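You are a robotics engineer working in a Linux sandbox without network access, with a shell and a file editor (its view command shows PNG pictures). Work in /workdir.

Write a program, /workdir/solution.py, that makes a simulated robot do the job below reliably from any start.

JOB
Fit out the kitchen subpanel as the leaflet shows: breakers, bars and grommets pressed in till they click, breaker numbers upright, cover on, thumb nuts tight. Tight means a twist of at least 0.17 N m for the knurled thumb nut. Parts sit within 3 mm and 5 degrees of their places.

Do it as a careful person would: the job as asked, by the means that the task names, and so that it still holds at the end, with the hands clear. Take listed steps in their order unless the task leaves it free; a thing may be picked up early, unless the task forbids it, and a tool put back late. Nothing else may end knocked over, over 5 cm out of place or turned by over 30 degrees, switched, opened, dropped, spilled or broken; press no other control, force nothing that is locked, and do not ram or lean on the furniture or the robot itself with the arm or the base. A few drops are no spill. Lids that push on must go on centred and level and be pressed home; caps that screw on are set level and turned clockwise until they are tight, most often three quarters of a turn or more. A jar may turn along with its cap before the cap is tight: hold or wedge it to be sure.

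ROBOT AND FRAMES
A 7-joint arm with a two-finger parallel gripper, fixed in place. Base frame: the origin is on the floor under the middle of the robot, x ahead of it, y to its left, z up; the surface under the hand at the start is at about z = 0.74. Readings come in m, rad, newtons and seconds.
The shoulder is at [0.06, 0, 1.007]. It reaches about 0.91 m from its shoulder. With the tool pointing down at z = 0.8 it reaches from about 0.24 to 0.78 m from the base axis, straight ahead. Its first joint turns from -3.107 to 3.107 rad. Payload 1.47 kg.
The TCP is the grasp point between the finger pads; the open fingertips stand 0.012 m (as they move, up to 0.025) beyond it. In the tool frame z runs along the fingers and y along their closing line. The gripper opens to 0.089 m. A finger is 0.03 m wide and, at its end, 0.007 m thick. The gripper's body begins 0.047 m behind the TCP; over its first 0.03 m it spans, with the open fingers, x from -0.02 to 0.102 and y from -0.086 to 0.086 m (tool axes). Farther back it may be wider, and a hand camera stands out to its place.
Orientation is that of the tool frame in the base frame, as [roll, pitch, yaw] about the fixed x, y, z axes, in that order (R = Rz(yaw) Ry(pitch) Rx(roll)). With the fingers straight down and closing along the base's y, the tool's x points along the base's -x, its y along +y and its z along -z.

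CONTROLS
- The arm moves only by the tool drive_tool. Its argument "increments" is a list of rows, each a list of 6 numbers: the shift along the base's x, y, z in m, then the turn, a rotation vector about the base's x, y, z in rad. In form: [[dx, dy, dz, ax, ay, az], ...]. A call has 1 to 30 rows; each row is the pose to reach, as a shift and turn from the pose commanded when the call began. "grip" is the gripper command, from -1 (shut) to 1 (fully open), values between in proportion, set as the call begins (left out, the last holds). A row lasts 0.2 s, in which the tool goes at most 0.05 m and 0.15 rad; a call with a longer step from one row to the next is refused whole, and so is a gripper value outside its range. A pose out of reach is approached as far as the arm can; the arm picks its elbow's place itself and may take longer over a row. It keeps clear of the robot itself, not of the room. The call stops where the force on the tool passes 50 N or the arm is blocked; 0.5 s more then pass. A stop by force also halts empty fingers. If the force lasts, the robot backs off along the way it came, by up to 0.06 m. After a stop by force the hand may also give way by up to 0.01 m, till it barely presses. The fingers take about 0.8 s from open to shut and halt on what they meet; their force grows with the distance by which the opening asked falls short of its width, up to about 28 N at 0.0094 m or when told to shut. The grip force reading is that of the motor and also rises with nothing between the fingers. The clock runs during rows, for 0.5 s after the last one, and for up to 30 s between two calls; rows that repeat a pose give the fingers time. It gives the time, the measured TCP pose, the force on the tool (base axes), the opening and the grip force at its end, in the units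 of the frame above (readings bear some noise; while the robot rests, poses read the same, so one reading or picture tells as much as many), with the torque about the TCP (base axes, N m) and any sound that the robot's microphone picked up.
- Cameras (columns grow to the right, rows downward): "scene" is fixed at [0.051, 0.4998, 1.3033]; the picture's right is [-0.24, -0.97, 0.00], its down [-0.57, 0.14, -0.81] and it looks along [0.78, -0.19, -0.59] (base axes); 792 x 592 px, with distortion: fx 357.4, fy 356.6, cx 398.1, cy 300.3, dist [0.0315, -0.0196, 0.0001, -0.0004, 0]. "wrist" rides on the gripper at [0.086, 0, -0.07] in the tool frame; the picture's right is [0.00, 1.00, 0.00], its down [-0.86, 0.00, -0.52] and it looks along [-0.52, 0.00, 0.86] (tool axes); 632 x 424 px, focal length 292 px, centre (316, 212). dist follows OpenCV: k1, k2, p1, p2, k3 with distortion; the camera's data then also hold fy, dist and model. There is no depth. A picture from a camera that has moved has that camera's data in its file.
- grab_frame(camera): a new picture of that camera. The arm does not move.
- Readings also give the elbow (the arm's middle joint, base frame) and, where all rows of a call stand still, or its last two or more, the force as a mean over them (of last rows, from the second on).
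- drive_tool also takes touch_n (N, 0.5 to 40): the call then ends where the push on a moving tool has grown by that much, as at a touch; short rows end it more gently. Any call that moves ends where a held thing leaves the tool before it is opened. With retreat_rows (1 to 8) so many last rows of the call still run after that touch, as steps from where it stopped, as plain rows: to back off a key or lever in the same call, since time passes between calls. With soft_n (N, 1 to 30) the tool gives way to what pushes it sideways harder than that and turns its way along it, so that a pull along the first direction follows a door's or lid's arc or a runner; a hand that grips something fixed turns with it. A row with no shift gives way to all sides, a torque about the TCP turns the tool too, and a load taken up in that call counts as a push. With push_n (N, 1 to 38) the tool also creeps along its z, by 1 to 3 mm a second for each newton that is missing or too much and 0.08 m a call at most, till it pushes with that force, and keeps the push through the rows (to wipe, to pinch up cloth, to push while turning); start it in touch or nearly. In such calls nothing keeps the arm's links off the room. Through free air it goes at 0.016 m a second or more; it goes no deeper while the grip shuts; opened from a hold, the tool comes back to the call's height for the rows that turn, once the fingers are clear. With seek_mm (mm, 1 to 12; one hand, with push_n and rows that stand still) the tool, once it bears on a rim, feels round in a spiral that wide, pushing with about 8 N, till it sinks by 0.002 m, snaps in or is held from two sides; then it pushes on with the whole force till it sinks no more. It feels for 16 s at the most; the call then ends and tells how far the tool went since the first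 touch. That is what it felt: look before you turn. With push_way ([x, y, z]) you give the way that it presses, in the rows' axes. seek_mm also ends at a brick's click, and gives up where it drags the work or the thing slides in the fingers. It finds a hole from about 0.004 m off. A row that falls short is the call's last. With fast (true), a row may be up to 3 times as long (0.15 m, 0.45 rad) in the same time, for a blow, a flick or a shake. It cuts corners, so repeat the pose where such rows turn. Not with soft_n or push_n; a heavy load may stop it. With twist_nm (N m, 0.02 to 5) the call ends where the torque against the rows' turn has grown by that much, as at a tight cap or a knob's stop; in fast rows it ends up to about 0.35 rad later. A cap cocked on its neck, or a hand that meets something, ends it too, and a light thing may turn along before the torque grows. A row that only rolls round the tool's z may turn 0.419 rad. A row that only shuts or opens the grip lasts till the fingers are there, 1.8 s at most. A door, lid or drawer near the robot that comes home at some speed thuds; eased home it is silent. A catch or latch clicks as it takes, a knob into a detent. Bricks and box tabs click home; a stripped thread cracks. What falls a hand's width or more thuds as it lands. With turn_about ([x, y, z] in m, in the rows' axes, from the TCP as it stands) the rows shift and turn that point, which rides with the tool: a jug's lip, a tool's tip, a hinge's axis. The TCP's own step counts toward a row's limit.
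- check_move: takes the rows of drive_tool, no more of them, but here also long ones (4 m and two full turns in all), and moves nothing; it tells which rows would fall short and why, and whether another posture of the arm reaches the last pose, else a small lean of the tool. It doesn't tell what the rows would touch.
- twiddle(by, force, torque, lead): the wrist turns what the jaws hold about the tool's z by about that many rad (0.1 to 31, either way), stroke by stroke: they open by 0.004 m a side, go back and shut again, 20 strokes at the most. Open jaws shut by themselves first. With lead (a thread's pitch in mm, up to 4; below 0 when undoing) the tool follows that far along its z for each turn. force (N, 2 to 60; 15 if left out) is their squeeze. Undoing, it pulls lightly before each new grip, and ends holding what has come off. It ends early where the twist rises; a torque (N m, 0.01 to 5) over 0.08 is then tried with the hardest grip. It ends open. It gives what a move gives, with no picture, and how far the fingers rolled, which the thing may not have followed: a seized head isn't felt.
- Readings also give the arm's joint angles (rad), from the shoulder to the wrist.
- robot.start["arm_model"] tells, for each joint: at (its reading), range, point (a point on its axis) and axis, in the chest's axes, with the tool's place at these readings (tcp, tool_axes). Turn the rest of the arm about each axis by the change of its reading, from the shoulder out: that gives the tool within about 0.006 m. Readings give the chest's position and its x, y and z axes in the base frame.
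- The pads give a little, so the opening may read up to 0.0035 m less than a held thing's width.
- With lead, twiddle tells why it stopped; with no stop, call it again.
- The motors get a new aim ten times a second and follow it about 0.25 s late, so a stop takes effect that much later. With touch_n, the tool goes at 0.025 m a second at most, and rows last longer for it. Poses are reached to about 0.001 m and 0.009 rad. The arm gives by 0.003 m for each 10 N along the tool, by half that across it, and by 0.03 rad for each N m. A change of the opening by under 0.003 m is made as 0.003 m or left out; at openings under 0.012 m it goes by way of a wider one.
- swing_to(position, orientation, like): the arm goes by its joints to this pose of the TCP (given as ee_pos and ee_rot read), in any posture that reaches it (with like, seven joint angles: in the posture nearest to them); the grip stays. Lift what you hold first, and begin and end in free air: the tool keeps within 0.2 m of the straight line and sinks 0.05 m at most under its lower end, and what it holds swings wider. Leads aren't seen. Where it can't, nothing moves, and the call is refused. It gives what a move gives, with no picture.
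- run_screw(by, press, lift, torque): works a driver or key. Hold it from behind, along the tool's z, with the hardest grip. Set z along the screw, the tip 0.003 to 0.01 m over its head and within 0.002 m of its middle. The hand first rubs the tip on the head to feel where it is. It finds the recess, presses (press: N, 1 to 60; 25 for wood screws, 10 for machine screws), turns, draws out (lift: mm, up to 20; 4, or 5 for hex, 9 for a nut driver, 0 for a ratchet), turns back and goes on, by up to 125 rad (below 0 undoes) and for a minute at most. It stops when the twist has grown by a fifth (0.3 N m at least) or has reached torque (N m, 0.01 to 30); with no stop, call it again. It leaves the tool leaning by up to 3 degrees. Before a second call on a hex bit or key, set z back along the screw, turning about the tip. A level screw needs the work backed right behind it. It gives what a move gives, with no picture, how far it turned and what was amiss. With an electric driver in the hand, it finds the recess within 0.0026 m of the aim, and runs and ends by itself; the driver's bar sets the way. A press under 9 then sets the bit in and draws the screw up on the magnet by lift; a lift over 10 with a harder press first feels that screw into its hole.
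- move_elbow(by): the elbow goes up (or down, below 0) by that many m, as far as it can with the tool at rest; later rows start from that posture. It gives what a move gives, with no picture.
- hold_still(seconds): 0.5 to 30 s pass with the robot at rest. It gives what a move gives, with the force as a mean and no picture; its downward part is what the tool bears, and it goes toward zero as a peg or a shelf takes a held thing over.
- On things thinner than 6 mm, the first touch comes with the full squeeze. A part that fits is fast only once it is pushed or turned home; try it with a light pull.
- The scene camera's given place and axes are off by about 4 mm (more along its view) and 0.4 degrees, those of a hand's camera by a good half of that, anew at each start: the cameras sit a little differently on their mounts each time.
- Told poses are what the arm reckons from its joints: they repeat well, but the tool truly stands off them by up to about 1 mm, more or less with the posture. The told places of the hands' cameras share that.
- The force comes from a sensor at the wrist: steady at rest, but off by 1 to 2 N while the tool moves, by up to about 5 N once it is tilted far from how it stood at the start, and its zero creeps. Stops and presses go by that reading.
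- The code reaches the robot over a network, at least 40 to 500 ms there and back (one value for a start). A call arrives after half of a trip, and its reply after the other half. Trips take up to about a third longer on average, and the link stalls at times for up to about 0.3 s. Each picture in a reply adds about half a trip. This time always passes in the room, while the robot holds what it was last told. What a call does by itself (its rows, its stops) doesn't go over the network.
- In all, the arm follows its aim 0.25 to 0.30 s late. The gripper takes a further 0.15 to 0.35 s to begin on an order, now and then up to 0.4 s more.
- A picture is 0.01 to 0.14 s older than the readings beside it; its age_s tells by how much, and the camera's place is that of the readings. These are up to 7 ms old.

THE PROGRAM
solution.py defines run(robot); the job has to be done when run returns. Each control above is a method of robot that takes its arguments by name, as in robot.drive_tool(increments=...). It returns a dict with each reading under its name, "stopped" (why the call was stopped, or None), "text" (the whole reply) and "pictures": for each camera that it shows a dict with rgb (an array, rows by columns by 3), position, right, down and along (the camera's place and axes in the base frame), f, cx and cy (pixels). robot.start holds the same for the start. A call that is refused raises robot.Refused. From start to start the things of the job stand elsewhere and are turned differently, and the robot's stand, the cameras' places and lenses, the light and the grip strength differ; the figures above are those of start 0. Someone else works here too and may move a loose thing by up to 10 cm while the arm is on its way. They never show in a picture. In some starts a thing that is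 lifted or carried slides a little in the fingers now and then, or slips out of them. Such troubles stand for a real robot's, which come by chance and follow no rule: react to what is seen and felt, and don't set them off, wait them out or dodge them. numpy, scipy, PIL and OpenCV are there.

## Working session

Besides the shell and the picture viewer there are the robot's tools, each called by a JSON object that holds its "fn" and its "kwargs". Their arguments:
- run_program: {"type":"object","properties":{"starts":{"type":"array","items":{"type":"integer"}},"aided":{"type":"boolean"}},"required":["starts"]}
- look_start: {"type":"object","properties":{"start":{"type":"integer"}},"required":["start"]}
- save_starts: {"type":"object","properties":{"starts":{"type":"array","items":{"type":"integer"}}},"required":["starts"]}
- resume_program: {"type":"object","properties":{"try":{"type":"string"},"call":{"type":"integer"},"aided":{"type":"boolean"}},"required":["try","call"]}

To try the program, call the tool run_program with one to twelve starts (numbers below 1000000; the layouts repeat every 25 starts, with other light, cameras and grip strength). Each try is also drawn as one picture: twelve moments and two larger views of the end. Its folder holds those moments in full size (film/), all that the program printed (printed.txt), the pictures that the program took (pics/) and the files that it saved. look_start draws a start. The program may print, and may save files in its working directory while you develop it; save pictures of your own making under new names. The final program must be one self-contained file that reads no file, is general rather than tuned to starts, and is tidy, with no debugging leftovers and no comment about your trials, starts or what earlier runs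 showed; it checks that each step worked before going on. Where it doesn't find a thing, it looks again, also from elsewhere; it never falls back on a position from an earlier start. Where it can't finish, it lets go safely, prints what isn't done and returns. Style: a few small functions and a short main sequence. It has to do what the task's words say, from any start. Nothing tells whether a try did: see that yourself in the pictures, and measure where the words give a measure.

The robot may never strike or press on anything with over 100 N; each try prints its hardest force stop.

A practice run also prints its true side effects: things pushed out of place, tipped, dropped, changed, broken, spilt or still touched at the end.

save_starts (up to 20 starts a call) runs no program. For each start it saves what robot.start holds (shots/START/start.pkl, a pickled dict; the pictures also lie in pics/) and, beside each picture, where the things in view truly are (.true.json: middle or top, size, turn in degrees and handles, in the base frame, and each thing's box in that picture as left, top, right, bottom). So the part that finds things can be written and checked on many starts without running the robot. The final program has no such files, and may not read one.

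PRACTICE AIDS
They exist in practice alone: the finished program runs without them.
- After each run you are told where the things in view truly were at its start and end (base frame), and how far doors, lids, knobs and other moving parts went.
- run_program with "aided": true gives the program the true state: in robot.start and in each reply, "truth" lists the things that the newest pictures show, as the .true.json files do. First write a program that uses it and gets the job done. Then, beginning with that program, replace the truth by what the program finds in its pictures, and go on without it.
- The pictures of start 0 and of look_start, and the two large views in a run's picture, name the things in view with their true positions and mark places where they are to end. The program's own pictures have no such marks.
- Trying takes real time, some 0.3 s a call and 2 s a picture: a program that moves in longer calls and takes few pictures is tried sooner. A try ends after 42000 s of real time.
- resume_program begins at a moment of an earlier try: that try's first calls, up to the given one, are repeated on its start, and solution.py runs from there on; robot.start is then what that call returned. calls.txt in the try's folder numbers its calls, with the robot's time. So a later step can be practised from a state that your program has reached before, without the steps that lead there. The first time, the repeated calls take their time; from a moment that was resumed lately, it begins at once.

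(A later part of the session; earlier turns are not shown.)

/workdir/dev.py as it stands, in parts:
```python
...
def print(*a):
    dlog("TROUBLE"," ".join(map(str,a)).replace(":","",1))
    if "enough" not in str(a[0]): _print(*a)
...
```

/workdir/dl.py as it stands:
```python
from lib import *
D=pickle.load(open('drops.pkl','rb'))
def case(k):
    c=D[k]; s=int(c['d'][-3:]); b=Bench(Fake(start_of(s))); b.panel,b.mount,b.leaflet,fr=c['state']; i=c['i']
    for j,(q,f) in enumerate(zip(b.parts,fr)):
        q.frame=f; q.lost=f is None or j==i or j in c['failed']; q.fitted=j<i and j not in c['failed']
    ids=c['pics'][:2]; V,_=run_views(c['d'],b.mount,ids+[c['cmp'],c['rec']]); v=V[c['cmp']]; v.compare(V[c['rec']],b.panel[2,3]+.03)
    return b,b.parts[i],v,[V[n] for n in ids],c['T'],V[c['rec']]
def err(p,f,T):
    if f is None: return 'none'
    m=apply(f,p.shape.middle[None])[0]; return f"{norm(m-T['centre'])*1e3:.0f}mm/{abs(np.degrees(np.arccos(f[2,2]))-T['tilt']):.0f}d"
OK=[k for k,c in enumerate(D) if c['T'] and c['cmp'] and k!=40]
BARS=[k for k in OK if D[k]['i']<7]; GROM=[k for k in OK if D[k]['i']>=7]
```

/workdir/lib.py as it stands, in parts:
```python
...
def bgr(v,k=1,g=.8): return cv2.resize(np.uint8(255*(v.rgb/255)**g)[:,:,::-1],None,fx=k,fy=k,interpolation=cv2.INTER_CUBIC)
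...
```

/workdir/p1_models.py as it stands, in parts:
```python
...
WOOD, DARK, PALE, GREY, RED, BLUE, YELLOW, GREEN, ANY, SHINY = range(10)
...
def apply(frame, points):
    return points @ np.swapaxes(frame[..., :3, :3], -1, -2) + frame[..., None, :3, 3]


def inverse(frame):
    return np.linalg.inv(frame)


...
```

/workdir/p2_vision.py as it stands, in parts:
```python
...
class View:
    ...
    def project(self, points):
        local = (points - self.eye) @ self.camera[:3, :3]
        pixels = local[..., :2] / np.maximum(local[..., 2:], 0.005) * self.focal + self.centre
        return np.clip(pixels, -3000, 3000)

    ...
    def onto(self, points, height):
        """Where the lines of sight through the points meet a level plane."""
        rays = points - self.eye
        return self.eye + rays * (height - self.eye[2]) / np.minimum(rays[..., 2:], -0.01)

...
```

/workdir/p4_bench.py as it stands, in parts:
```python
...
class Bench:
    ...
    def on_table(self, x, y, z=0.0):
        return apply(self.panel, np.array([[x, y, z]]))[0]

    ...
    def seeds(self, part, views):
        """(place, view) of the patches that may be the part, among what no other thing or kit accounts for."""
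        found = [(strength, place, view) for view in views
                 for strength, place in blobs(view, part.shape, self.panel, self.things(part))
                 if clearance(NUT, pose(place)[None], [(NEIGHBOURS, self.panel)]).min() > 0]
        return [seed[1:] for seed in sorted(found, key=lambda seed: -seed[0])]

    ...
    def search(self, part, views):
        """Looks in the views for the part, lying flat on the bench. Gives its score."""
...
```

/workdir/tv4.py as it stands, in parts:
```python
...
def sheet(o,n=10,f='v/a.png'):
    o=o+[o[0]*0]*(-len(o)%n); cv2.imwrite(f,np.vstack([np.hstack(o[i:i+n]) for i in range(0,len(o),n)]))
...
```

```bash
cd /workdir && for d in runs/030_*; do grep -n -B3 -A2 "measured" $d/log.txt | cut -c1-260 | head -40; done; cat lib.py | head -60
```

```text
74-   left -0.3
75-37 drive_tool {'increments': ([0.0, 0.0, 0.0, 0.0, 0.0, 0.0], 1), 'grip': -1.0} t 91.4 [0.6107, 0.4148, 0.8053] F [0.2, -0.1, 0.1] M [0.06, 0.03, -0.02] w 0.0446 28.6   
76-38 drive_tool {'increments': ([0.0, 0.0, 90.0, 0.0, 0.0, 0.0], 4)} t 92.9 [0.6105, 0.4142, 0.8945] F [-0.1, -0.1, -2.3] M [0.01, 0.01, -0.01] w 0.0446 27.6   
77:39 swing_to {'like': [0.55, 0.7, 0.02, 1.22, -0.02, 1.22, 0.75]} t 94.5 [0.6138, 0.3597, 0.906] F [0.1, -0.3, -0.1] M [0.03, 0.0, 0.0] w 0.0036 2.3 0.08 the held thing left the tool; the commanded pose is now the measured one ['heard: thud']
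78-40 drive_tool {'increments': ([0.0, 0.0, 80.0, 0.0, 0.0, 0.0], 4)} t 95.9 [0.6137, 0.3598, 0.9869] F [0.2, -0.3, -0.3] M [0.02, 0.05, 0.0] w 0.0 22.8   
79-TROUBLE grey breaker it slipped out of the fingers
--
111-63 drive_tool {'increments': ([0.0, 0.0, 0.0, 0.0, 0.0, 0.0], 1), 'grip': -1.0} t 207.4 [0.5897, 0.3593, 0.8047] F [0.0, -0.8, 0.1] M [0.11, 0.0, 0.0] w 0.0446 27.6   
112-64 drive_tool {'increments': ([0.0, 0.0, 90.0, 0.0, 0.0, 0.0], 4)} t 208.8 [0.5893, 0.3595, 0.8943] F [-0.1, -0.7, -2.7] M [0.08, 0.0, 0.02] w 0.0446 27.3   
113-65 swing_to {'like': [0.49, 0.48, 0.01, 1.58, -0.01, 1.08, 0.96]} t 210.8 [0.5852, 0.2842, 0.904] F [-0.1, -0.3, -2.1] M [0.04, -0.01, 0.01] w 0.0446 28.1 0.0  
114:66 swing_to {'like': [0.4, 0.31, 0.0, 1.83, -0.0, 1.01, 1.97]} t 213.2 [0.5652, 0.2105, 0.9085] F [0.0, -0.3, 0.0] M [0.04, 0.01, -0.01] w 0.0094 2.5 0.01 the held thing left the tool; the commanded pose is now the measured one 
115-67 drive_tool {'increments': ([0.0, 0.0, 0.0, 0.0, 0.0, 0.0], 1), 'grip': -0.5} t 214.7 [0.5652, 0.2105, 0.9085] F [-0.1, -0.2, -0.1] M [0.03, 0.0, -0.01] w 0.022 0.1   
116-68 drive_tool {'increments': ([0.0, 0.0, 80.0, 0.0, 0.0, 0.0], 4)} t 216.2 [0.5653, 0.21, 0.9882] F [0.0, -0.4, -0.3] M [0.04, 0.0, 0.0] w 0.022 0.1   
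--
245-157 drive_tool {'increments': ([0.0, 0.0, 0.0, 0.0, 0.0, 0.0], 1)} t 513.5 [0.6345, 0.4032, 0.8855] F [-1.2, -1.5, -1.2] M [0.1, -0.07, 0.25] w 0.0446 27.8   
246-158 pic
247-   gauge [ 0.3  0.6  0.3  1.2  6.1 -1.8]
248:159 drive_tool {'increments': ([0.3, 0.5, -90.0, 4.0, 4.7, -1.9], 12), 'touch_n': 3} t 517.9 [0.6344, 0.4046, 0.809] F [-0.6, -0.8, 0.5] M [0.1, -0.07, 0.27] w 0.0094 4.2  stopped in row 5: the held thing left the tool; the commanded pose is now the measur
249-   left 13.6
250-160 drive_tool {'increments': ([0.0, 0.0, 0.0, 0.0, 0.0, 0.0], 1), 'grip': -0.5} t 519.4 [0.6343, 0.4048, 0.8088] F [-1.2, -1.7, -0.1] M [0.09, -0.09, 0.29] w 0.022 0.1   
--
274-   left -0.1
275-175 drive_tool {'increments': ([0.0, 0.0, 0.0, 0.0, 0.0, 0.0], 1), 'grip': -1.0} t 578.9 [0.6586, 0.3695, 0.8049] F [-0.2, -0.7, -0.2] M [0.09, -0.01, 0.01] w 0.0446 27.2   
276-176 drive_tool {'increments': ([0.0, 0.0, 90.0, 0.0, 0.0, 0.0], 4)} t 580.5 [0.6586, 0.3698, 0.8956] F [-0.4, -0.6, -1.2] M [0.09, -0.04, 0.0] w 0.0446 28.0   
277:177 swing_to {'like': [0.47, 0.77, 0.02, 1.09, -0.01, 1.28, -0.99]} t 582.7 [0.6551, 0.3228, 0.9068] F [-0.5, 0.3, -1.1] M [-0.01, -0.03, 0.01] w 0.0173 2.4 0.28 the held thing left the tool; the commanded pose is now the measured one ['heard: thud']
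278-178 drive_tool {'increments': ([0.0, 0.0, 0.0, 0.0, 0.0, 0.0], 1), 'grip': -0.32} t 584.1 [0.6563, 0.321, 0.9084] F [0.0, -0.4, -0.2] M [0.05, 0.02, 0.01] w 0.0302 0.1   
279-179 drive_tool {'increments': ([0.0, 0.0, 80.0, 0.0, 0.0, 0.0], 4)} t 585.6 [0.656, 0.3208, 0.9886] F [0.1, -0.4, -0.6] M [0.07, 0.03, 0.0] w 0.0302 0.1   
--
724-485 swing_to {'like': [-0.1, 0.4, -0.0, 1.72, 0.02, 0.98, -0.9]} t 1311.1 [0.6368, -0.0585, 0.8969] F [0.4, -0.5, -1.5] M [0.08, 0.06, 0.0] w 0.014 28.2 0.01  
725-486 swing_to {'like': [0.01, 0.27, -0.0, 1.92, 0.02, 0.92, -1.07]} t 1312.3 [0.5964, 0.0106, 0.8952] F [0.4, -0.7, -1.9] M [0.11, 0.05, 0.01] w 0.014 28.0 0.01  
726-487 swing_to {'like': [0.13, 0.15, 0.0, 2.11, 0.0, 0.86, -1.19]} t 1313.3 [0.547, 0.0648, 0.8854] F [0.4, -0.6, -2.0] M [0.09, 0.07, 0.01] w 0.014 28.0 0.07  
727:488 swing_to {'like': [0.24, 0.04, 0.0, 2.29, -0.0, 0.81, -1.33]} t 1314.9 [0.4898, 0.1072, 0.8726] F [0.3, -0.6, -1.5] M [0.1, 0.06, 0.0] w 0.0 19.8 0.14 the held thing left the tool; the commanded pose is now the measured one 
728-489 drive_tool {'increments': ([0.0, 0.0, 80.0, 0.0, 0.0, 0.0], 4)} t 1316.3 [0.4893, 0.1071, 0.9534] F [0.4, -0.6, -1.6] M [0.08, 0.09, 0.0] w 0.0 20.0   
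729-TROUBLE green bar it slipped out of the fingers
144-90 swing_to {'like': [0.38, 0.49, 0.01, 1.63, -0.01, 0.95, 0.43]} t 200.4 [0.6255, 0.2339, 0.8904] F [-0.4, -0.4, -1.1] M [0.07, -0.05, 0.01] w 0.0748 27.3 0.01  
145-91 swing_to {'like': [0.29, 0.48, 0.01, 1.68, -0.01, 0.93, 0.49]} t 201.5 [0.6342, 0.1713, 0.8741] F [0.0, -0.4, -1.2] M [0.04, 0.0, 0.0] w 0.0748 27.9 0.01  
146-92 swing_to {'like': [0.19, 0.48, 0.0, 1.73, -0.0, 0.91, 0.55]} t 202.6 [0.6349, 0.1105, 0.8566] F [-0.3, -0.4, -1.5] M [0.06, -0.04, 0.02] w 0.0748 27.4 0.04  
147:93 swing_to {'like': [0.09, 0.48, -0.0, 1.78, 0.0, 0.89, 0.61]} t 204.2 [0.6286, 0.0504, 0.8415] F [-0.1, -0.3, 0.2] M [0.05, -0.02, 0.0] w 0.0456 2.9 0.01 the held thing left the tool; the commanded pose is now the measured one 
148-94 drive_tool {'increments': ([0.0, 0.0, 0.0, 0.0, 0.0, 0.0], 1), 'grip': 0.32} t 206.6 [0.6286, 0.0491, 0.8404] F [-0.5, -0.2, -0.2] M [0.04, -0.08, 0.01] w 0.0588 0.1   
149-95 drive_tool {'increments': ([0.0, 0.0, 80.0, 0.0, 0.0, 0.0], 4)} t 208.1 [0.6287, 0.0492, 0.9208] F [-0.4, -0.3, -0.3] M [0.05, -0.07, 0.01] w 0.0588 0.1   
--
169-107 drive_tool {'increments': ([0.0, 0.0, 0.0, 0.0, 0.0, 0.0], 1), 'grip': -1.0} t 236.5 [0.6638, 0.0505, 0.7707] F [-0.8, 0.1, 0.1] M [0.0, -0.13, 0.01] w 0.0448 27.9   
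170-108 drive_tool {'increments': ([0.0, 0.0, 90.0, 0.0, 0.0, 0.0], 4)} t 238.0 [0.6641, 0.0505, 0.8594] F [-0.5, 0.1, -1.6] M [-0.02, -0.09, 0.01] w 0.0448 27.5   
171-   [route 0.3s] detour
172:109 swing_to {'like': [0.19, 0.91, -0.02, 0.86, -0.23, 1.73, 1.18]} t 240.3 [0.6608, 0.0496, 0.9023] F [-0.4, 0.8, 0.4] M [-0.09, -0.08, 0.07] w 0.0297 1.7 0.04 the held thing left the tool; the commanded pose is now the measured one 
173-110 drive_tool {'increments': ([0.0, 0.0, 0.0, 0.0, 0.0, 0.0], 1), 'grip': -0.04} t 242.0 [0.661, 0.0496, 0.9016] F [-0.4, 0.9, 0.2] M [-0.11, -0.08, 0.08] w 0.0428 0.0   
174-111 drive_tool {'increments': ([0.0, 0.0, 80.0, 0.0, 0.0, 0.0], 4)} t 243.5 [0.66, 0.0497, 0.9729] F [-0.1, 0.3, 0.2] M [-0.03, -0.03, 0.04] w 0.0428 0.0   ['out of reach, approached as far as the arm can: row 4 (row 4: the arm is stretched; short by 0.009
--
244-158 drive_tool {'increments': ([0.0, 0.0, 0.0, 0.0, 0.0, 0.0], 1), 'grip': -1.0} t 331.9 [0.3182, 0.6509, 0.7695] F [-0.4, -0.7, -0.6] M [0.07, -0.1, 0.03] w 0.0448 27.5   
245-159 drive_tool {'increments': ([0.0, 0.0, 90.0, 0.0, 0.0, 0.0], 4)} t 333.3 [0.3183, 0.6501, 0.8593] F [0.1, -0.6, -2.2] M [0.07, -0.04, 0.05] w 0.0448 27.6   
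246-   [route 0.2s] detour
247:160 swing_to {'like': [1.27, 0.66, 0.0, 1.51, -0.99, 0.93, 0.67]} t 336.0 [0.379, 0.6036, 0.8867] F [-0.4, -0.8, -0.9] M [0.09, -0.12, 0.08] w 0.0196 1.6 0.01 the held thing left the tool; the commanded pose is now the measured one 
248-161 drive_tool {'increments': ([0.0, 0.0, 0.0, 0.0, 0.0, 0.0], 1), 'grip': -0.27} t 337.4 [0.379, 0.6037, 0.8868] F [-0.3, -0.8, -1.1] M [0.09, -0.11, 0.08] w 0.0319 0.1   
249-162 drive_tool {'increments': ([0.0, 0.0, 80.0, 0.0, 0.0, 0.0], 4)} t 338.9 [0.3794, 0.6034, 0.9666] F [-0.9, -0.6, -0.8] M [0.06, -0.16, 0.05] w 0.0319 0.1   
--
289-187 drive_tool {'increments': ([-0.0, -0.2, -80.2, 0.4, 0.4, 1.1], 5), 'touch_n': 6, 'grip': 0.3} t 392.2 [0.4594, 0.5042, 0.8044] F [-0.2, -0.2, 0.0] M [0.02, -0.02, 0.0] w 0.058 0.1   
290-   left 0.1
291-188 drive_tool {'increments': ([0.0, 0.0, 0.0, 0.0, 0.0, 0.0], 1), 'grip': -1.0} t 394.2 [0.4594, 0.5042, 0.8047] F [-0.2, -0.3, 0.2] M [0.04, -0.01, 0.01] w 0.0448 27.8   
292:189 drive_tool {'increments': ([0.0, 0.0, 90.0, 0.0, 0.0, 0.0], 4)} t 395.8 [0.4599, 0.5044, 0.8942] F [0.0, -0.4, -0.2] M [0.06, -0.02, 0.0] w 0.0344 0.2  stopped in row 4: the held thing left the tool; the commanded pose is now the measured one 
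293-190 drive_tool {'increments': ([0.0, 0.0, 0.0, 0.0, 0.0, 0.0], 1), 'grip': 0.07} t 397.5 [0.4602, 0.5046, 0.894] F [-0.3, 0.0, 0.0] M [0.0, -0.04, 0.0] w 0.0476 0.0   
294-191 drive_tool {'increments': ([0.0, 0.0, 80.0, 0.0, 0.0, 0.0], 4)} t 398.9 [0.4597, 0.5042, 0.9737] F [-0.2, -0.1, -0.4] M [0.02, -0.03, 0.01] w 0.0476 0.1   
--
364-239 drive_tool {'increments': ([1.2, 0.8, -79.9, 0.1, 0.3, -1.1], 4), 'touch_n': 6, 'grip': 0.98} t 492.3 [0.3397, 0.4537, 0.7595] F [-0.9, 0.0, 0.0] M [0.0, -0.12, 0.0] w 0.0888 0.0   
365-   left -0.2
366-240 drive_tool {'increments': ([0.0, 0.0, 0.0, 0.0, 0.0, 0.0], 1), 'grip': -1.0} t 494.3 [0.3397, 0.4538, 0.7598] F [-0.7, 0.0, 0.1] M [0.0, -0.1, 0.0] w 0.0748 27.6   
367:241 drive_tool {'increments': ([0.0, 0.0, 90.0, 0.0, 0.0, 0.0], 4)} t 495.8 [0.3393, 0.4544, 0.8492] F [-0.1, 0.2, 0.3] M [-0.02, -0.01, 0.0] w 0.0496 2.0  stopped in row 4: the held thing left the tool; the commanded pose is now the measured one 
368-242 drive_tool {'increments': ([0.0, 0.0, 0.0, 0.0, 0.0, 0.0], 1), 'grip': 0.41} t 497.5 [0.3396, 0.4543, 0.8493] F [-0.3, 0.0, 0.7] M [0.01, -0.04, 0.01] w 0.0619 0.1   
369-243 drive_tool {'increments': ([0.0, 0.0, 80.0, 0.0, 0.0, 0.0], 4)} t 498.9 [0.339, 0.454, 0.9297] F [-0.1, 0.3, 0.1] M [-0.05, -0.01, 0.0] w 0.0619 0.1   
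--
600-403 drive_tool {'increments': ([-0.2, 0.8, -80.1, 0.1, 0.2, 2.9], 5), 'touch_n': 6, 'grip': 0.87} t 867.4 [0.7197, -0.0536, 0.7606] F [-0.5, 0.0, -0.5] M [-0.01, -0.08, -0.01] w 0.0829 0.0   
601-   left -0.5
602-404 drive_tool {'increments': ([0.0, 0.0, 0.0, 0.0, 0.0, 0.0], 1), 'grip': -1.0} t 869.2 [0.7198, -0.0537, 0.761] F [-0.6, -0.4, -0.3] M [0.05, -0.1, -0.02] w 0.07 28.0   
603:405 drive_tool {'increments': ([0.0, 0.0, 90.0, 0.0, 0.0, 0.0], 4)} t 871.1 [0.7194, -0.0539, 0.85] F [-0.4, -0.4, -0.6] M [0.05, -0.06, -0.02] w 0.0056 1.8  stopped in row 4: the held thing left the tool; the commanded pose is now the measured one 
604-406 drive_tool {'increments': ([0.0, 0.0, 0.0, 0.0, 0.0, 0.0], 1), 'grip': -0.58} t 872.5 [0.7196, -0.0539, 0.8498] F [-0.6, -0.4, -0.2] M [0.05, -0.09, -0.02] w 0.0188 0.1   
234-150 drive_tool {'increments': ([0.9, 0.1, -80.2, -0.1, -0.4, 4.4], 5), 'touch_n': 6, 'grip': 0.3} t 313.5 [0.0548, 0.6254, 0.8036] F [0.2, 0.4, 0.2] M [-0.06, 0.03, 0.0] w 0.0584 0.1   
235-   left -0.3
236-151 drive_tool {'increments': ([0.0, 0.0, 0.0, 0.0, 0.0, 0.0], 1), 'grip': -1.0} t 315.4 [0.0548, 0.6254, 0.8039] F [0.3, 0.3, 0.2] M [-0.06, 0.05, 0.0] w 0.0448 27.5   
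237:152 drive_tool {'increments': ([0.0, 0.0, 90.0, 0.0, 0.0, 0.0], 4)} t 317.1 [0.0551, 0.6248, 0.8928] F [0.4, 0.7, -0.7] M [-0.1, 0.05, 0.0] w 0.0141 2.2  stopped in row 4: the held thing left the tool; the commanded pose is now the measured one 
238-153 drive_tool {'increments': ([0.0, 0.0, 0.0, 0.0, 0.0, 0.0], 1), 'grip': -0.39} t 318.7 [0.0553, 0.625, 0.893] F [0.6, 0.8, -0.2] M [-0.11, 0.1, 0.0] w 0.0269 0.1   
239-154 drive_tool {'increments': ([0.0, 0.0, 80.0, 0.0, 0.0, 0.0], 4)} t 320.3 [0.0549, 0.6243, 0.9735] F [0.2, 0.2, -0.1] M [-0.03, 0.03, 0.0] w 0.0269 0.0   
--
943-   left 0.0
944-632 drive_tool {'increments': ([0.0, 0.0, 0.0, 0.0, 0.0, 0.0], 1), 'grip': -1.0} t 1812.7 [0.5794, 0.3291, 0.7772] F [-0.6, 0.6, -0.2] M [-0.05, -0.09, 0.0] w 0.0168 27.7   
945-633 drive_tool {'increments': ([0.0, 0.0, 90.0, 0.0, 0.0, 0.0], 4)} t 1814.3 [0.579, 0.3285, 0.8661] F [-0.7, 0.4, -0.9] M [-0.03, -0.09, 0.0] w 0.0168 27.7   
946:634 swing_to {'like': [0.67, 0.38, 0.01, 1.78, -0.0, 0.99, -0.3]} t 1815.9 [0.5032, 0.3534, 0.8864] F [-0.9, 0.8, -0.5] M [-0.08, -0.13, 0.0] w 0.0 22.6 0.03 the held thing left the tool; the commanded pose is now the measured one ['heard: thud']
947-635 drive_tool {'increments': ([0.0, 0.0, 80.0, 0.0, 0.0, 0.0], 4)} t 1817.5 [0.5034, 0.3532, 0.9663] F [-0.5, 0.2, -0.7] M [0.0, -0.07, 0.0] w 0.0 22.1   
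948-TROUBLE right grommet it slipped out of the fingers
624-419 drive_tool {'increments': ([2.4, -6.1, -79.9, 7.5, -1.1, 8.6], 5), 'touch_n': 6, 'grip': 0.62} t 861.7 [0.3335, 0.2838, 0.7915] F [-0.4, -0.9, 0.1] M [0.13, -0.04, 0.03] w 0.0721 0.1   
625-   left 0.3
626-420 drive_tool {'increments': ([0.0, 0.0, 0.0, 0.0, 0.0, 0.0], 1), 'grip': -1.0} t 863.9 [0.3336, 0.2866, 0.796] F [-3.3, 2.8, 6.5] M [0.02, -0.26, -0.56] w 0.0416 24.7   
627:421 drive_tool {'increments': ([0.0, 0.0, 90.0, 0.0, 0.0, 0.0], 4), 'touch_n': 18} t 865.0 [0.334, 0.2841, 0.8061] F [-0.2, -0.5, 0.2] M [0.07, -0.04, 0.02] w 0.0255 1.7  stopped in row 1: the held thing left the tool; the commanded pose is now the measure
628-422 drive_tool {'increments': ([0.0, 0.0, 0.0, 0.0, 0.0, 0.0], 1), 'grip': -0.13} t 866.4 [0.3337, 0.284, 0.8058] F [-0.4, -0.7, 0.1] M [0.11, -0.06, 0.03] w 0.0385 0.0   
629-423 drive_tool {'increments': ([0.0, 0.0, 80.0, 0.0, 0.0, 0.0], 4)} t 867.8 [0.334, 0.2838, 0.8868] F [-0.3, -0.7, 0.0] M [0.1, -0.03, 0.03] w 0.0385 0.1   
--
898-607 drive_tool {'increments': ([-18.9, 20.1, -75.7, -0.1, -0.1, -26.7], 5), 'touch_n': 6, 'grip': 0.06} t 1397.6 [0.2959, 0.3349, 0.8031] F [0.7, -0.3, 1.0] M [0.0, 0.07, 0.01] w 0.0469 0.0   
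899-   left -0.5
900-608 drive_tool {'increments': ([0.0, 0.0, 0.0, 0.0, 0.0, 0.0], 1), 'grip': -1.0} t 1399.5 [0.3059, 0.3313, 0.8095] F [11.2, -9.4, 10.9] M [-0.29, -0.11, 0.07] w 0.0 21.7   
901:609 drive_tool {'increments': ([0.0, 0.0, 80.0, 0.0, 0.0, 0.0], 4)} t 1400.5 [0.2959, 0.3348, 0.8501] F [0.4, -0.1, 0.9] M [0.01, 0.03, -0.01] w 0.0 22.9  stopped in row 3: the held thing left the tool; the commanded pose is now the measured one 
902-TROUBLE left grommet the grip missed
903-610 drive_tool {'increments': ([0.0, 0.0, 0.0, 0.0, 0.0, 0.0], 1), 'grip': -1.0} t 1401.2 [0.2959, 0.3347, 0.8499] F [0.6, -0.2, 0.7] M [0.01, 0.06, 0.02] w 0.0 23.0   
83-46 swing_to {'like': [0.84, 0.52, 0.05, 1.63, -0.16, 0.87, -1.87]} t 114.9 [0.4722, 0.4696, 0.8769] F [0.2, 0.2, -1.3] M [-0.02, 0.07, 0.0] w 0.0449 27.3 0.04  
84-47 swing_to {'like': [0.71, 0.53, 0.03, 1.5, 0.36, 1.04, -2.06]} t 116.3 [0.4878, 0.4721, 0.9199] F [0.2, -0.1, -1.2] M [0.04, 0.07, 0.0] w 0.0449 27.6 0.05  
85-48 swing_to {'like': [0.64, 0.54, 0.02, 1.51, 0.67, 1.12, -2.16]} t 117.5 [0.4837, 0.4726, 0.9328] F [0.4, -0.3, -1.1] M [0.04, 0.08, 0.0] w 0.0449 28.0 0.03  
86:49 swing_to {'like': [0.51, 0.54, -0.0, 1.82, 1.22, 1.25, -2.3]} t 119.4 [0.4395, 0.4401, 0.8862] F [0.6, -0.5, 0.2] M [0.03, 0.05, 0.01] w 0.0343 0.0 0.02 the held thing left the tool; the commanded pose is now the measured one 
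87-50 drive_tool {'increments': ([0.0, 0.0, 0.0, 0.0, 0.0, 0.0], 1), 'grip': 0.06} t 120.9 [0.4394, 0.4401, 0.8861] F [0.6, -0.4, 0.3] M [0.01, 0.04, 0.02] w 0.0473 0.0   
88-51 drive_tool {'increments': ([0.0, 0.0, 80.0, 0.0, 0.0, 0.0], 4)} t 122.3 [0.4391, 0.4398, 0.9666] F [0.4, -0.5, 0.0] M [0.05, 0.05, 0.0] w 0.0473 0.0   
--
184-   [route 0.2s] detour
185-116 swing_to {'like': [1.03, 1.07, -0.04, 0.52, -0.14, 1.81, -0.68]} t 255.0 [0.4317, 0.5181, 0.9221] F [0.7, 0.2, -1.0] M [0.03, 0.1, -0.03] w 0.0449 27.9 0.06  
186-117 swing_to {'like': [0.72, 0.72, -0.01, 1.23, 0.7, 1.48, -1.7]} t 257.5 [0.4175, 0.5064, 0.9272] F [0.5, -0.6, -1.1] M [0.09, 0.06, -0.04] w 0.0449 27.4 0.01  
187:118 swing_to {'like': [0.51, 0.54, -0.0, 1.82, 1.22, 1.25, -2.3]} t 259.6 [0.4394, 0.4402, 0.8854] F [0.6, -0.4, 0.2] M [0.03, 0.04, 0.03] w 0.0229 2.5 0.02 the held thing left the tool; the commanded pose is now the measured one 
188-119 drive_tool {'increments': ([0.0, 0.0, 0.0, 0.0, 0.0, 0.0], 1), 'grip': -0.19} t 261.2 [0.4393, 0.4402, 0.8855] F [0.5, -0.5, 0.0] M [0.05, 0.04, 0.0] w 0.0361 0.0   
189-120 drive_tool {'increments': ([0.0, 0.0, 80.0, 0.0, 0.0, 0.0], 4)} t 262.7 [0.4386, 0.4399, 0.9655] F [0.5, -0.5, -0.2] M [0.08, 0.06, 0.0] w 0.0361 0.2   
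--
459-302 drive_tool {'increments': ([-1.0, 0.7, -80.1, -0.0, -0.1, 0.9], 5), 'touch_n': 6, 'grip': -0.39} t 632.0 [0.5693, -0.2629, 0.7776] F [0.6, -0.1, -0.1] M [0.03, 0.1, 0.0] w 0.0273 0.1   
460-   left 0.5
461-303 drive_tool {'increments': ([0.0, 0.0, 0.0, 0.0, 0.0, 0.0], 1), 'grip': -1.0} t 633.2 [0.5693, -0.2629, 0.7774] F [0.5, 0.0, -0.1] M [0.02, 0.11, 0.01] w 0.0141 28.0   
462:304 drive_tool {'increments': ([0.0, 0.0, 90.0, 0.0, 0.0, 0.0], 4)} t 634.9 [0.569, -0.2631, 0.8674] F [0.6, -0.2, -0.2] M [0.04, 0.1, 0.0] w 0.0 21.3  stopped in row 4: the held thing left the tool; the commanded pose is now the measured one 
463-305 drive_tool {'increments': ([0.0, 0.0, 80.0, 0.0, 0.0, 0.0], 4)} t 636.3 [0.5685, -0.2633, 0.9469] F [0.7, -0.3, -0.5] M [0.05, 0.12, -0.01] w 0.0 21.0   
464-TROUBLE white bar it slipped out of the fingers
--
483-   left 0.2
484-317 drive_tool {'increments': ([0.0, 0.0, 0.0, 0.0, 0.0, 0.0], 1), 'grip': -1.0} t 664.9 [0.5461, -0.2744, 0.7616] F [0.5, -0.2, -0.2] M [0.05, 0.08, 0.0] w 0.07 28.1   
485-318 drive_tool {'increments': ([0.0, 0.0, 90.0, 0.0, 0.0, 0.0], 4)} t 666.4 [0.5462, -0.2743, 0.8514] F [0.6, -0.2, -1.0] M [0.06, 0.1, -0.01] w 0.07 27.9   
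486:319 swing_to {'like': [-0.49, 0.47, 0.0, 1.78, -0.0, 0.89, 2.13]} t 669.8 [0.559, -0.2695, 0.8462] F [1.1, -0.4, 0.2] M [0.07, 0.17, 0.0] w 0.0519 1.8 1.51 the held thing left the tool; the commanded pose is now the measured one ['heard: thud']
487-320 drive_tool {'increments': ([0.0, 0.0, 0.0, 0.0, 0.0, 0.0], 1), 'grip': 0.46} t 671.5 [0.5586, -0.2697, 0.8456] F [0.7, -0.2, -0.3] M [0.04, 0.12, 0.0] w 0.0645 0.2   
488-321 drive_tool {'increments': ([0.0, 0.0, 80.0, 0.0, 0.0, 0.0], 4)} t 673.1 [0.5584, -0.2695, 0.9254] F [0.5, -0.2, -0.6] M [0.05, 0.1, 0.0] w 0.0645 0.2   
--
636-425 drive_tool {'increments': ([3.0, 2.4, -80.0, 0.0, 0.0, 3.7], 4), 'touch_n': 6, 'grip': 0.87} t 1211.2 [0.4495, -0.1782, 0.7766] F [0.4, -0.2, 0.1] M [0.04, 0.08, 0.0] w 0.0827 0.0   
637-   left -0.4
638-426 drive_tool {'increments': ([0.0, 0.0, 0.0, 0.0, 0.0, 0.0], 1), 'grip': -1.0} t 1213.4 [0.4501, -0.1783, 0.7791] F [-0.3, 0.1, 6.0] M [0.04, 0.19, 0.0] w 0.0 22.2   
639:427 drive_tool {'increments': ([0.0, 0.0, 80.0, 0.0, 0.0, 0.0], 4)} t 1214.5 [0.4491, -0.1781, 0.8229] F [0.5, 0.0, -0.4] M [0.02, 0.09, 0.0] w 0.0 22.6  stopped in row 3: the held thing left the tool; the commanded pose is now the measured one 
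640-TROUBLE white bar the grip missed
641-428 drive_tool {'increments': ([0.0, 0.0, 0.0, 0.0, 0.0, 0.0], 1), 'grip': -1.0} t 1215.3 [0.4491, -0.178, 0.8227] F [0.2, 0.1, -0.2] M [0.01, 0.04, -0.01] w 0.0 22.5   
--
835-558 drive_tool {'increments': ([0.5, 0.7, -80.1, 0.1, -0.1, -7.5], 5), 'touch_n': 6, 'grip': -0.39} t 1791.2 [0.5506, -0.0831, 0.7779] F [0.3, -0.7, -0.4] M [0.12, 0.09, 0.0] w 0.0264 0.0   
836-   left 0.7
837-559 drive_tool {'increments': ([0.0, 0.0, 0.0, 0.0, 0.0, 0.0], 1), 'grip': -1.0} t 1792.7 [0.5507, -0.0832, 0.7769] F [0.4, -0.6, -0.3] M [0.11, 0.1, -0.01] w 0.0141 27.9   
838:560 drive_tool {'increments': ([0.0, 0.0, 90.0, 0.0, 0.0, 0.0], 4)} t 1794.1 [0.5504, -0.0831, 0.8678] F [0.4, -0.5, -0.7] M [0.09, 0.11, 0.0] w 0.0 19.7  stopped in row 4: the held thing left the tool; the commanded pose is now the measured one 
839-561 drive_tool {'increments': ([0.0, 0.0, 80.0, 0.0, 0.0, 0.0], 4)} t 1795.6 [0.5497, -0.0828, 0.9475] F [0.3, -0.4, -0.6] M [0.08, 0.09, -0.01] w 0.0 19.9   
import pickle,glob,time,sys,json,os
exec(''.join(open(f).read() for f in sorted(glob.glob('p[1-9]_*.py'))))
class Fake:
    class Refused(Exception): pass
    def __init__(s,st): s.start=st
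def start_of(s): return pickle.load(open(f'shots/{s%25}/start.pkl','rb'))
def truth(s):
    T={}
    for f in glob.glob(f'shots/{s%25}/pics/*.true.json'):
        J=json.load(open(f))
        for t in (J if isinstance(J,list) else J['things']): T[t['name'],tuple(t['centre'])]=t
    return list(T.values())
def toolpose(r): return pose(r['ee_pos'],Rotation.from_euler('xyz',r['ee_rot']).as_matrix())
def run_views(d,mount=np.eye(4),only=None):
    L=pickle.load(open(d+'/log.pkl','rb')); F=sorted(glob.glob(d+'/pics/*_wrist.png'),key=lambda f:int(f.split('/')[-1].split('_')[0]))[1:]; V={}
    P=[l for l in L if l[0]=='pic']
    tint=tones(np.float32(cv2.imread(F[0])[:,:,::-1]))[1][1:]
    for l,f in zip(P,F[-len(P):] if len(F)>len(P) else F):
        if only is not None and l[1] not in only: continue
        p=dict(l[2]); p['rgb']=cv2.imread(f)[:,:,::-1]; V[l[1]]=View(p,mount,(hand_shape(l[3]['width']),toolpose(l[3])),tint)
    return V,L
def bgr(v,k=1,g=.8): return cv2.resize(np.uint8(255*(v.rgb/255)**g)[:,:,::-1],None,fx=k,fy=k,interpolation=cv2.INTER_CUBIC)
def draw(im,v,shape,frame,others=(),k=1,col=(0,255,0)):
    for p in visible_edges(v,shape,frame,others)[1]: cv2.circle(im,tuple(np.int32(((p+.5)*k-.5)*8)),4,col,-1,shift=3)
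def sheet(o,n=10,f='v/a.png'):
    o=o+[o[0]*0]*(-len(o)%n); cv2.imwrite(f,np.vstack([np.hstack(o[i:i+n]) for i in range(0,len(o),n)]))
def crop(v,sh,fr,txt,c,size=190,oth=(),dr=True):
    px=v.project(np.array(c)); r=int(sh.size*.62*v.focal/((c-v.eye)@v.camera[:3,2]))+3; k=size/(2*r)
    M=np.array([[k,0,size/2-k*px[0]],[0,k,size/2-k*px[1]]]); im=cv2.warpAffine(bgr(v,g=.7),M,(size,size),flags=cv2.INTER_CUBIC)
    if fr is not None and dr:
        for p in visible_edges(v,sh,fr,oth)[1]: cv2.circle(im,tuple(np.int32((M@np.r_[p,1])*8)),5,(0,255,0),-1,shift=3)
    cv2.putText(im,txt,(2,12),0,.42,(0,0,0),3);cv2.putText(im,txt,(2,12),0,.42,(255,255,255),1); return im
def key(p): return {'left':p.name.split()[1] if ' ' in p.name else '','right':p.name.split()[-1 if 'red' not in p.name else 1] if ' ' in p.name else ''}.get(p.name.split()[0],p.name.split()[0]).replace('nut','thumb').replace('cover','panel cover')
```

```bash
cd /workdir && export OMP_NUM_THREADS=1 OPENBLAS_NUM_THREADS=1; grep -n -B2 -A1 -E "force on the tool|passed|50 N" runs/030_*/log.txt | cut -c1-230 | head -24
cat > t70.py <<'E'
from dl import *
for k in BARS+GROM:
    b,p,v,close,T,_=case(k); S=b.seeds(p,[v])[:3]; c=np.array(T['centre']); P=inverse(b.panel)
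    print(k,p.name,(apply(P,c[None])[0]*1e3).round(),[((v.onto(s,s[2]+.017)-c)*1e3).round().astype(int).tolist() for s,_ in S])
E
python3 t70.py
```

```text
runs/030_start300/log.txt-60-29 pic
runs/030_start300/log.txt-61-   gauge [ 0.3  0.5  1.3  0.1 -8.6 -0.3]
runs/030_start300/log.txt:62:30 drive_tool {'increments': ([-1.0, -0.0, -88.9, 4.3, -7.5, -0.3], 12), 'touch_n': 3} t 79.5 [0.6082, 0.4138, 0.7669] F [0.0, -0.7, -1.5] M [0.07, 0.02, 0.01] w 0.0749 28.0  stopped in row 10: the for
runs/030_start300/log.txt-63-   left 9.1
--
runs/030_start300/log.txt-156-96 pic
runs/030_start300/log.txt-157-   gauge [ 0.1  0.5  0.5 -0.7  2.6 -1. ]
runs/030_start300/log.txt:158:97 drive_tool {'increments': ([0.3, 0.4, -89.5, 1.9, 1.9, -1.0], 12), 'touch_n': 3} t 359.2 [0.651, 0.3947, 0.8032] F [0.1, -0.1, -1.4] M [0.08, 0.02, -0.02] w 0.0526 27.4  stopped in row 10: the forc
runs/030_start300/log.txt-159-   left 8.9
--
runs/030_start300/log.txt-193-121 pic
runs/030_start300/log.txt-194-   gauge [ -0.5   0.4   0.9   1.4 -14.5   0.2]
runs/030_start300/log.txt:195:122 drive_tool {'increments': ([-0.7, -0.5, -81.4, 15.3, -1.5, 0.6], 13), 'touch_n': 3} t 444.4 [0.5646, 0.2102, 0.8286] F [0.0, -0.1, -0.6] M [-0.01, -0.01, -0.01] w 0.0446 28.3  stopped in row 13: t
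runs/030_start300/log.txt-196-   left 2.9
runs/030_start300/log.txt:197:123 drive_tool {'increments': ([-5.0, -2.1, -36.0, 0.0, 0.0, 0.0], 25), 'touch_n': 22} t 447.4 [0.5648, 0.2105, 0.8285] F [-0.3, 0.0, 1.6] M [-0.08, 0.03, 0.0] w 0.0446 28.2  stopped in row 12: the fo
runs/030_start300/log.txt:198:124 drive_tool {'increments': ([-5.0, -2.1, -36.0, 0.0, 0.0, 0.0], 25), 'touch_n': 32} t 451.5 [0.5649, 0.2106, 0.8267] F [-0.5, -0.3, 0.2] M [0.04, -0.06, 0.0] w 0.0446 28.0  stopped in row 17: the f
runs/030_start300/log.txt-199-   seated [ 0.7  0.7 -1.3  4.7 -8.4  0.1]
--
runs/030_start300/log.txt-219-140 pic
runs/030_start300/log.txt-220-   gauge [0.4 0.4 0.5 0.2 2.1 1.8]
runs/030_start300/log.txt:221:141 drive_tool {'increments': ([0.1, 0.7, -89.6, 1.4, 1.6, 1.7], 12), 'touch_n': 3} t 487.6 [0.6433, 0.407, 0.7627] F [-0.4, -0.6, 0.8] M [0.04, -0.04, 0.01] w 0.0749 27.6  stopped in row 10: the forc
runs/030_start300/log.txt-222-   left 8.8
--
runs/030_start300/log.txt-311-201 pic
0 white bar [ 34. -32.  25.] [[-3, 17, 7], [9, 85, 7]]
7 white bar [-23. -47.  29.] [[1, -15, 10], [82, -52, 18]]
8 green bar [ 28. -31.  26.] [[-7, 8, 6]]
10 white bar [-58. -67.  47.] [[-9, 2, -15]]
11 green bar [ 58. -33.  26.] [[-11, 4, 6], [-22, 98, 62]]
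14 green bar [ 37. -52.  29.] [[11, 3, 10], [-72, 85, 9]]
17 white bar [-50. -67.  25.] [[-1, 4, 7], [85, -12, 25], [118, -34, 23]]
18 green bar [ 67. -53.  32.] [[-22, 1, 0], [15, 6, 0], [-88, 86, 29]]
22 white bar [  3. -33.  24.] [[3, -6, 8], [220, -308, 7], [298, -231, 7]]
23 green bar [ 56. -50.  28.] [[-37, 60, 4], [15, 2, 4], [203, -250, 3]]
26 white bar [-12. -74.  30.] [[6, -18, 3], [2, 20, 2], [47, -385, 2]]
27 green bar [ 54. -52.  32.] [[-5, 3, 0], [4, 80, 29], [74, -320, -1]]
30 white bar [-11. -73.  29.] [[-11, 13, 3], [63, 107, 49]]
31 green bar [ 30. -28.  29.] [[-74, 7, 3], [-22, 12, 3], [13, -6, 3]]
33 white bar [-69. -53.  38.] [[-15, 18, -6], [15, -12, -6]]
34 green bar [  6. -33.  27.] [[-6, -15, 5], [-35, 94, 5], [-2, 49, 5]]
38 green bar [ 48. -36.  27.] [[10, 8, 5], [67, 71, 19], [67, -40, 20]]
1 left grommet [-16. -72.  29.] [[-4, -10, 3], [29, 51, 11], [106, 23, 73]]
2 right grommet [ 33. -28.  29.] [[-3, -2, 3], [-48, 39, 2], [62, 72, 72]]
9 left grommet [-84. -27.  32.] [[-8, 4, 0], [-19, -134, 0], [-19, -86, 0]]
12 left grommet [-48. -31.  41.] [[41, -35, -9], [-10, -1, -9], [7, 11, 6]]
15 left grommet [-31. -26.  29.] [[20, -27, 3], [-11, 5, 2], [-39, 16, 9]]
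16 right grommet [ 66. -29.  35.] [[-49, 47, -3], [-200, 219, -9], [-7, 10, -3]]
19 left grommet [ -3. -72.  30.] [[-4, 4, 2], [-35, 55, 22], [10, 66, 17]]
20 right grommet [ 48. -29.  29.] [[-2, 0, 3], [-91, 51, 23], [182, 97, -2]]
21 left grommet [-49. -35.  29.] [[4, -32, 3], [-14, 9, 3], [12, 20, 3]]
24 left grommet [-65. -68.  33.] [[-8, -2, -1], [84, -26, -1], [-122, 176, -6]]
25 right grommet [ 48. -33.  27.] [[-2, 0, 5], [-29, 50, 20], [-55, 26, 12]]
28 left grommet [-43. -29.  29.] [[-2, -41, 3], [-2, 4, 3]]
29 right grommet [ 55. -34.  52.] [[3, -7, -20], [61, 266, -26], [3, 53, -20]]
32 right grommet [ 18. -49.  35.] [[-59, 22, -3], [-6, 33, -3], [-22, -15, -3]]
35 left grommet [ -3. -73.  34.] [[46, -31, -2], [5, 92, -2], [-7, 6, -2]]
36 right grommet [ 67. -29.  32.] [[-2, -6, 0], [-47, 61, 0], [-51, 80, 0]]
39 left grommet [-15. -30.  29.] [[-13, -17, 3], [28, 41, 18]]
```

```bash
cd /workdir && export OMP_NUM_THREADS=1 OPENBLAS_NUM_THREADS=1; cat > t71.py <<'E'
from dl import *
o=[]
for k in (12,15,16,21,28,32,35,23,31):
    b,p,v,close,T,rec=case(k); c=v.project(b.on_table(0,-.02,.03)).astype(int); sl=np.s_[max(c[1]-90,0):max(c[1]-90,0)+190,c[0]-125:c[0]+125]
    m=np.uint8(127*(1-v.maps[...,WOOD]))[...,None].repeat(3,2); cv2.circle(m,tuple(np.int32(v.project(np.array(T['centre'])))),14,(0,255,0),1)
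    o.append(np.vstack([bgr(rec,g=.7)[sl],bgr(v,g=.7)[sl],m[sl]]))
sheet(o,5)
E
python3 t71.py; for f in runs/030_*/log.txt; do python3 - $f <<'E'
import sys,re
L=open(sys.argv[1]).read().split('\n')
for i,l in enumerate(L):
    if re.search(r'stopped.*force',l) and 'touch_n' not in l:
        print(sys.argv[1]); print('\n'.join(x[:330] for x in L[i-2:i+1]))
E
done
```

```text
runs/030_start302/log.txt
555 drive_tool {'increments': ([10.4, -18.8, -75.5, -0.0, 28.9, -16.6], 4), 'touch_n': 6, 'grip': -0.53} t 1255.2 [0.4516, 0.253, 0.798] F [-2.6, -0.1, 0.3] M [-0.07, -0.03, -0.03] w 0.0207 0.1   
   left -0.3
556 drive_tool {'increments': ([0.0, 0.0, 0.0, 0.0, 0.0, 0.0], 1), 'grip': -1.0} t 1256.5 [0.4512, 0.2532, 0.8022] F [0.1, -0.6, 1.3] M [0.07, -0.02, -0.01] w 0.0 22.4  stopped in row 1: the force on the tool passed its limit at 50 N (the readings are from after the stop); the commanded pose is now the measured one 
runs/030_start302/log.txt
638 drive_tool {'increments': ([2.3, 7.9, -79.5, -5.2, 1.3, -5.1], 4), 'touch_n': 6, 'grip': -0.13} t 1626.2 [0.4701, 0.3829, 0.8062] F [0.0, -1.0, 0.1] M [0.05, -0.01, -0.05] w 0.0389 0.1   
   left 0.0
639 drive_tool {'increments': ([0.0, 0.0, 0.0, 0.0, 0.0, 0.0], 1), 'grip': -1.0} t 1627.7 [0.4702, 0.3827, 0.8077] F [-0.9, -1.6, 2.5] M [0.12, 0.02, 0.0] w 0.0288 27.6  stopped in row 1: the force on the tool passed its limit at 50 N (the readings are from after the stop); the commanded pose is now the measured one 
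runs/030_start308/log.txt
934 drive_tool {'increments': ([-39.9, 26.0, -64.3, -0.0, 0.0, 0.0], 5), 'touch_n': 6, 'grip': -0.08} t 3069.2 [0.3781, 0.2076, 0.8033] F [0.7, -0.7, -0.8] M [0.17, 0.14, 0.03] w 0.0407 0.0   
   left -0.1
935 drive_tool {'increments': ([0.0, 0.0, 0.0, 0.0, 0.0, 0.0], 1), 'grip': -1.0} t 3070.7 [0.3811, 0.2025, 0.8049] F [1.2, -0.5, -0.3] M [0.1, 0.19, 0.05] w 0.0004 0.0  stopped in row 1: the force on the tool passed its limit at 50 N (the readings are from after the stop); the commanded pose is now the measured one 
```

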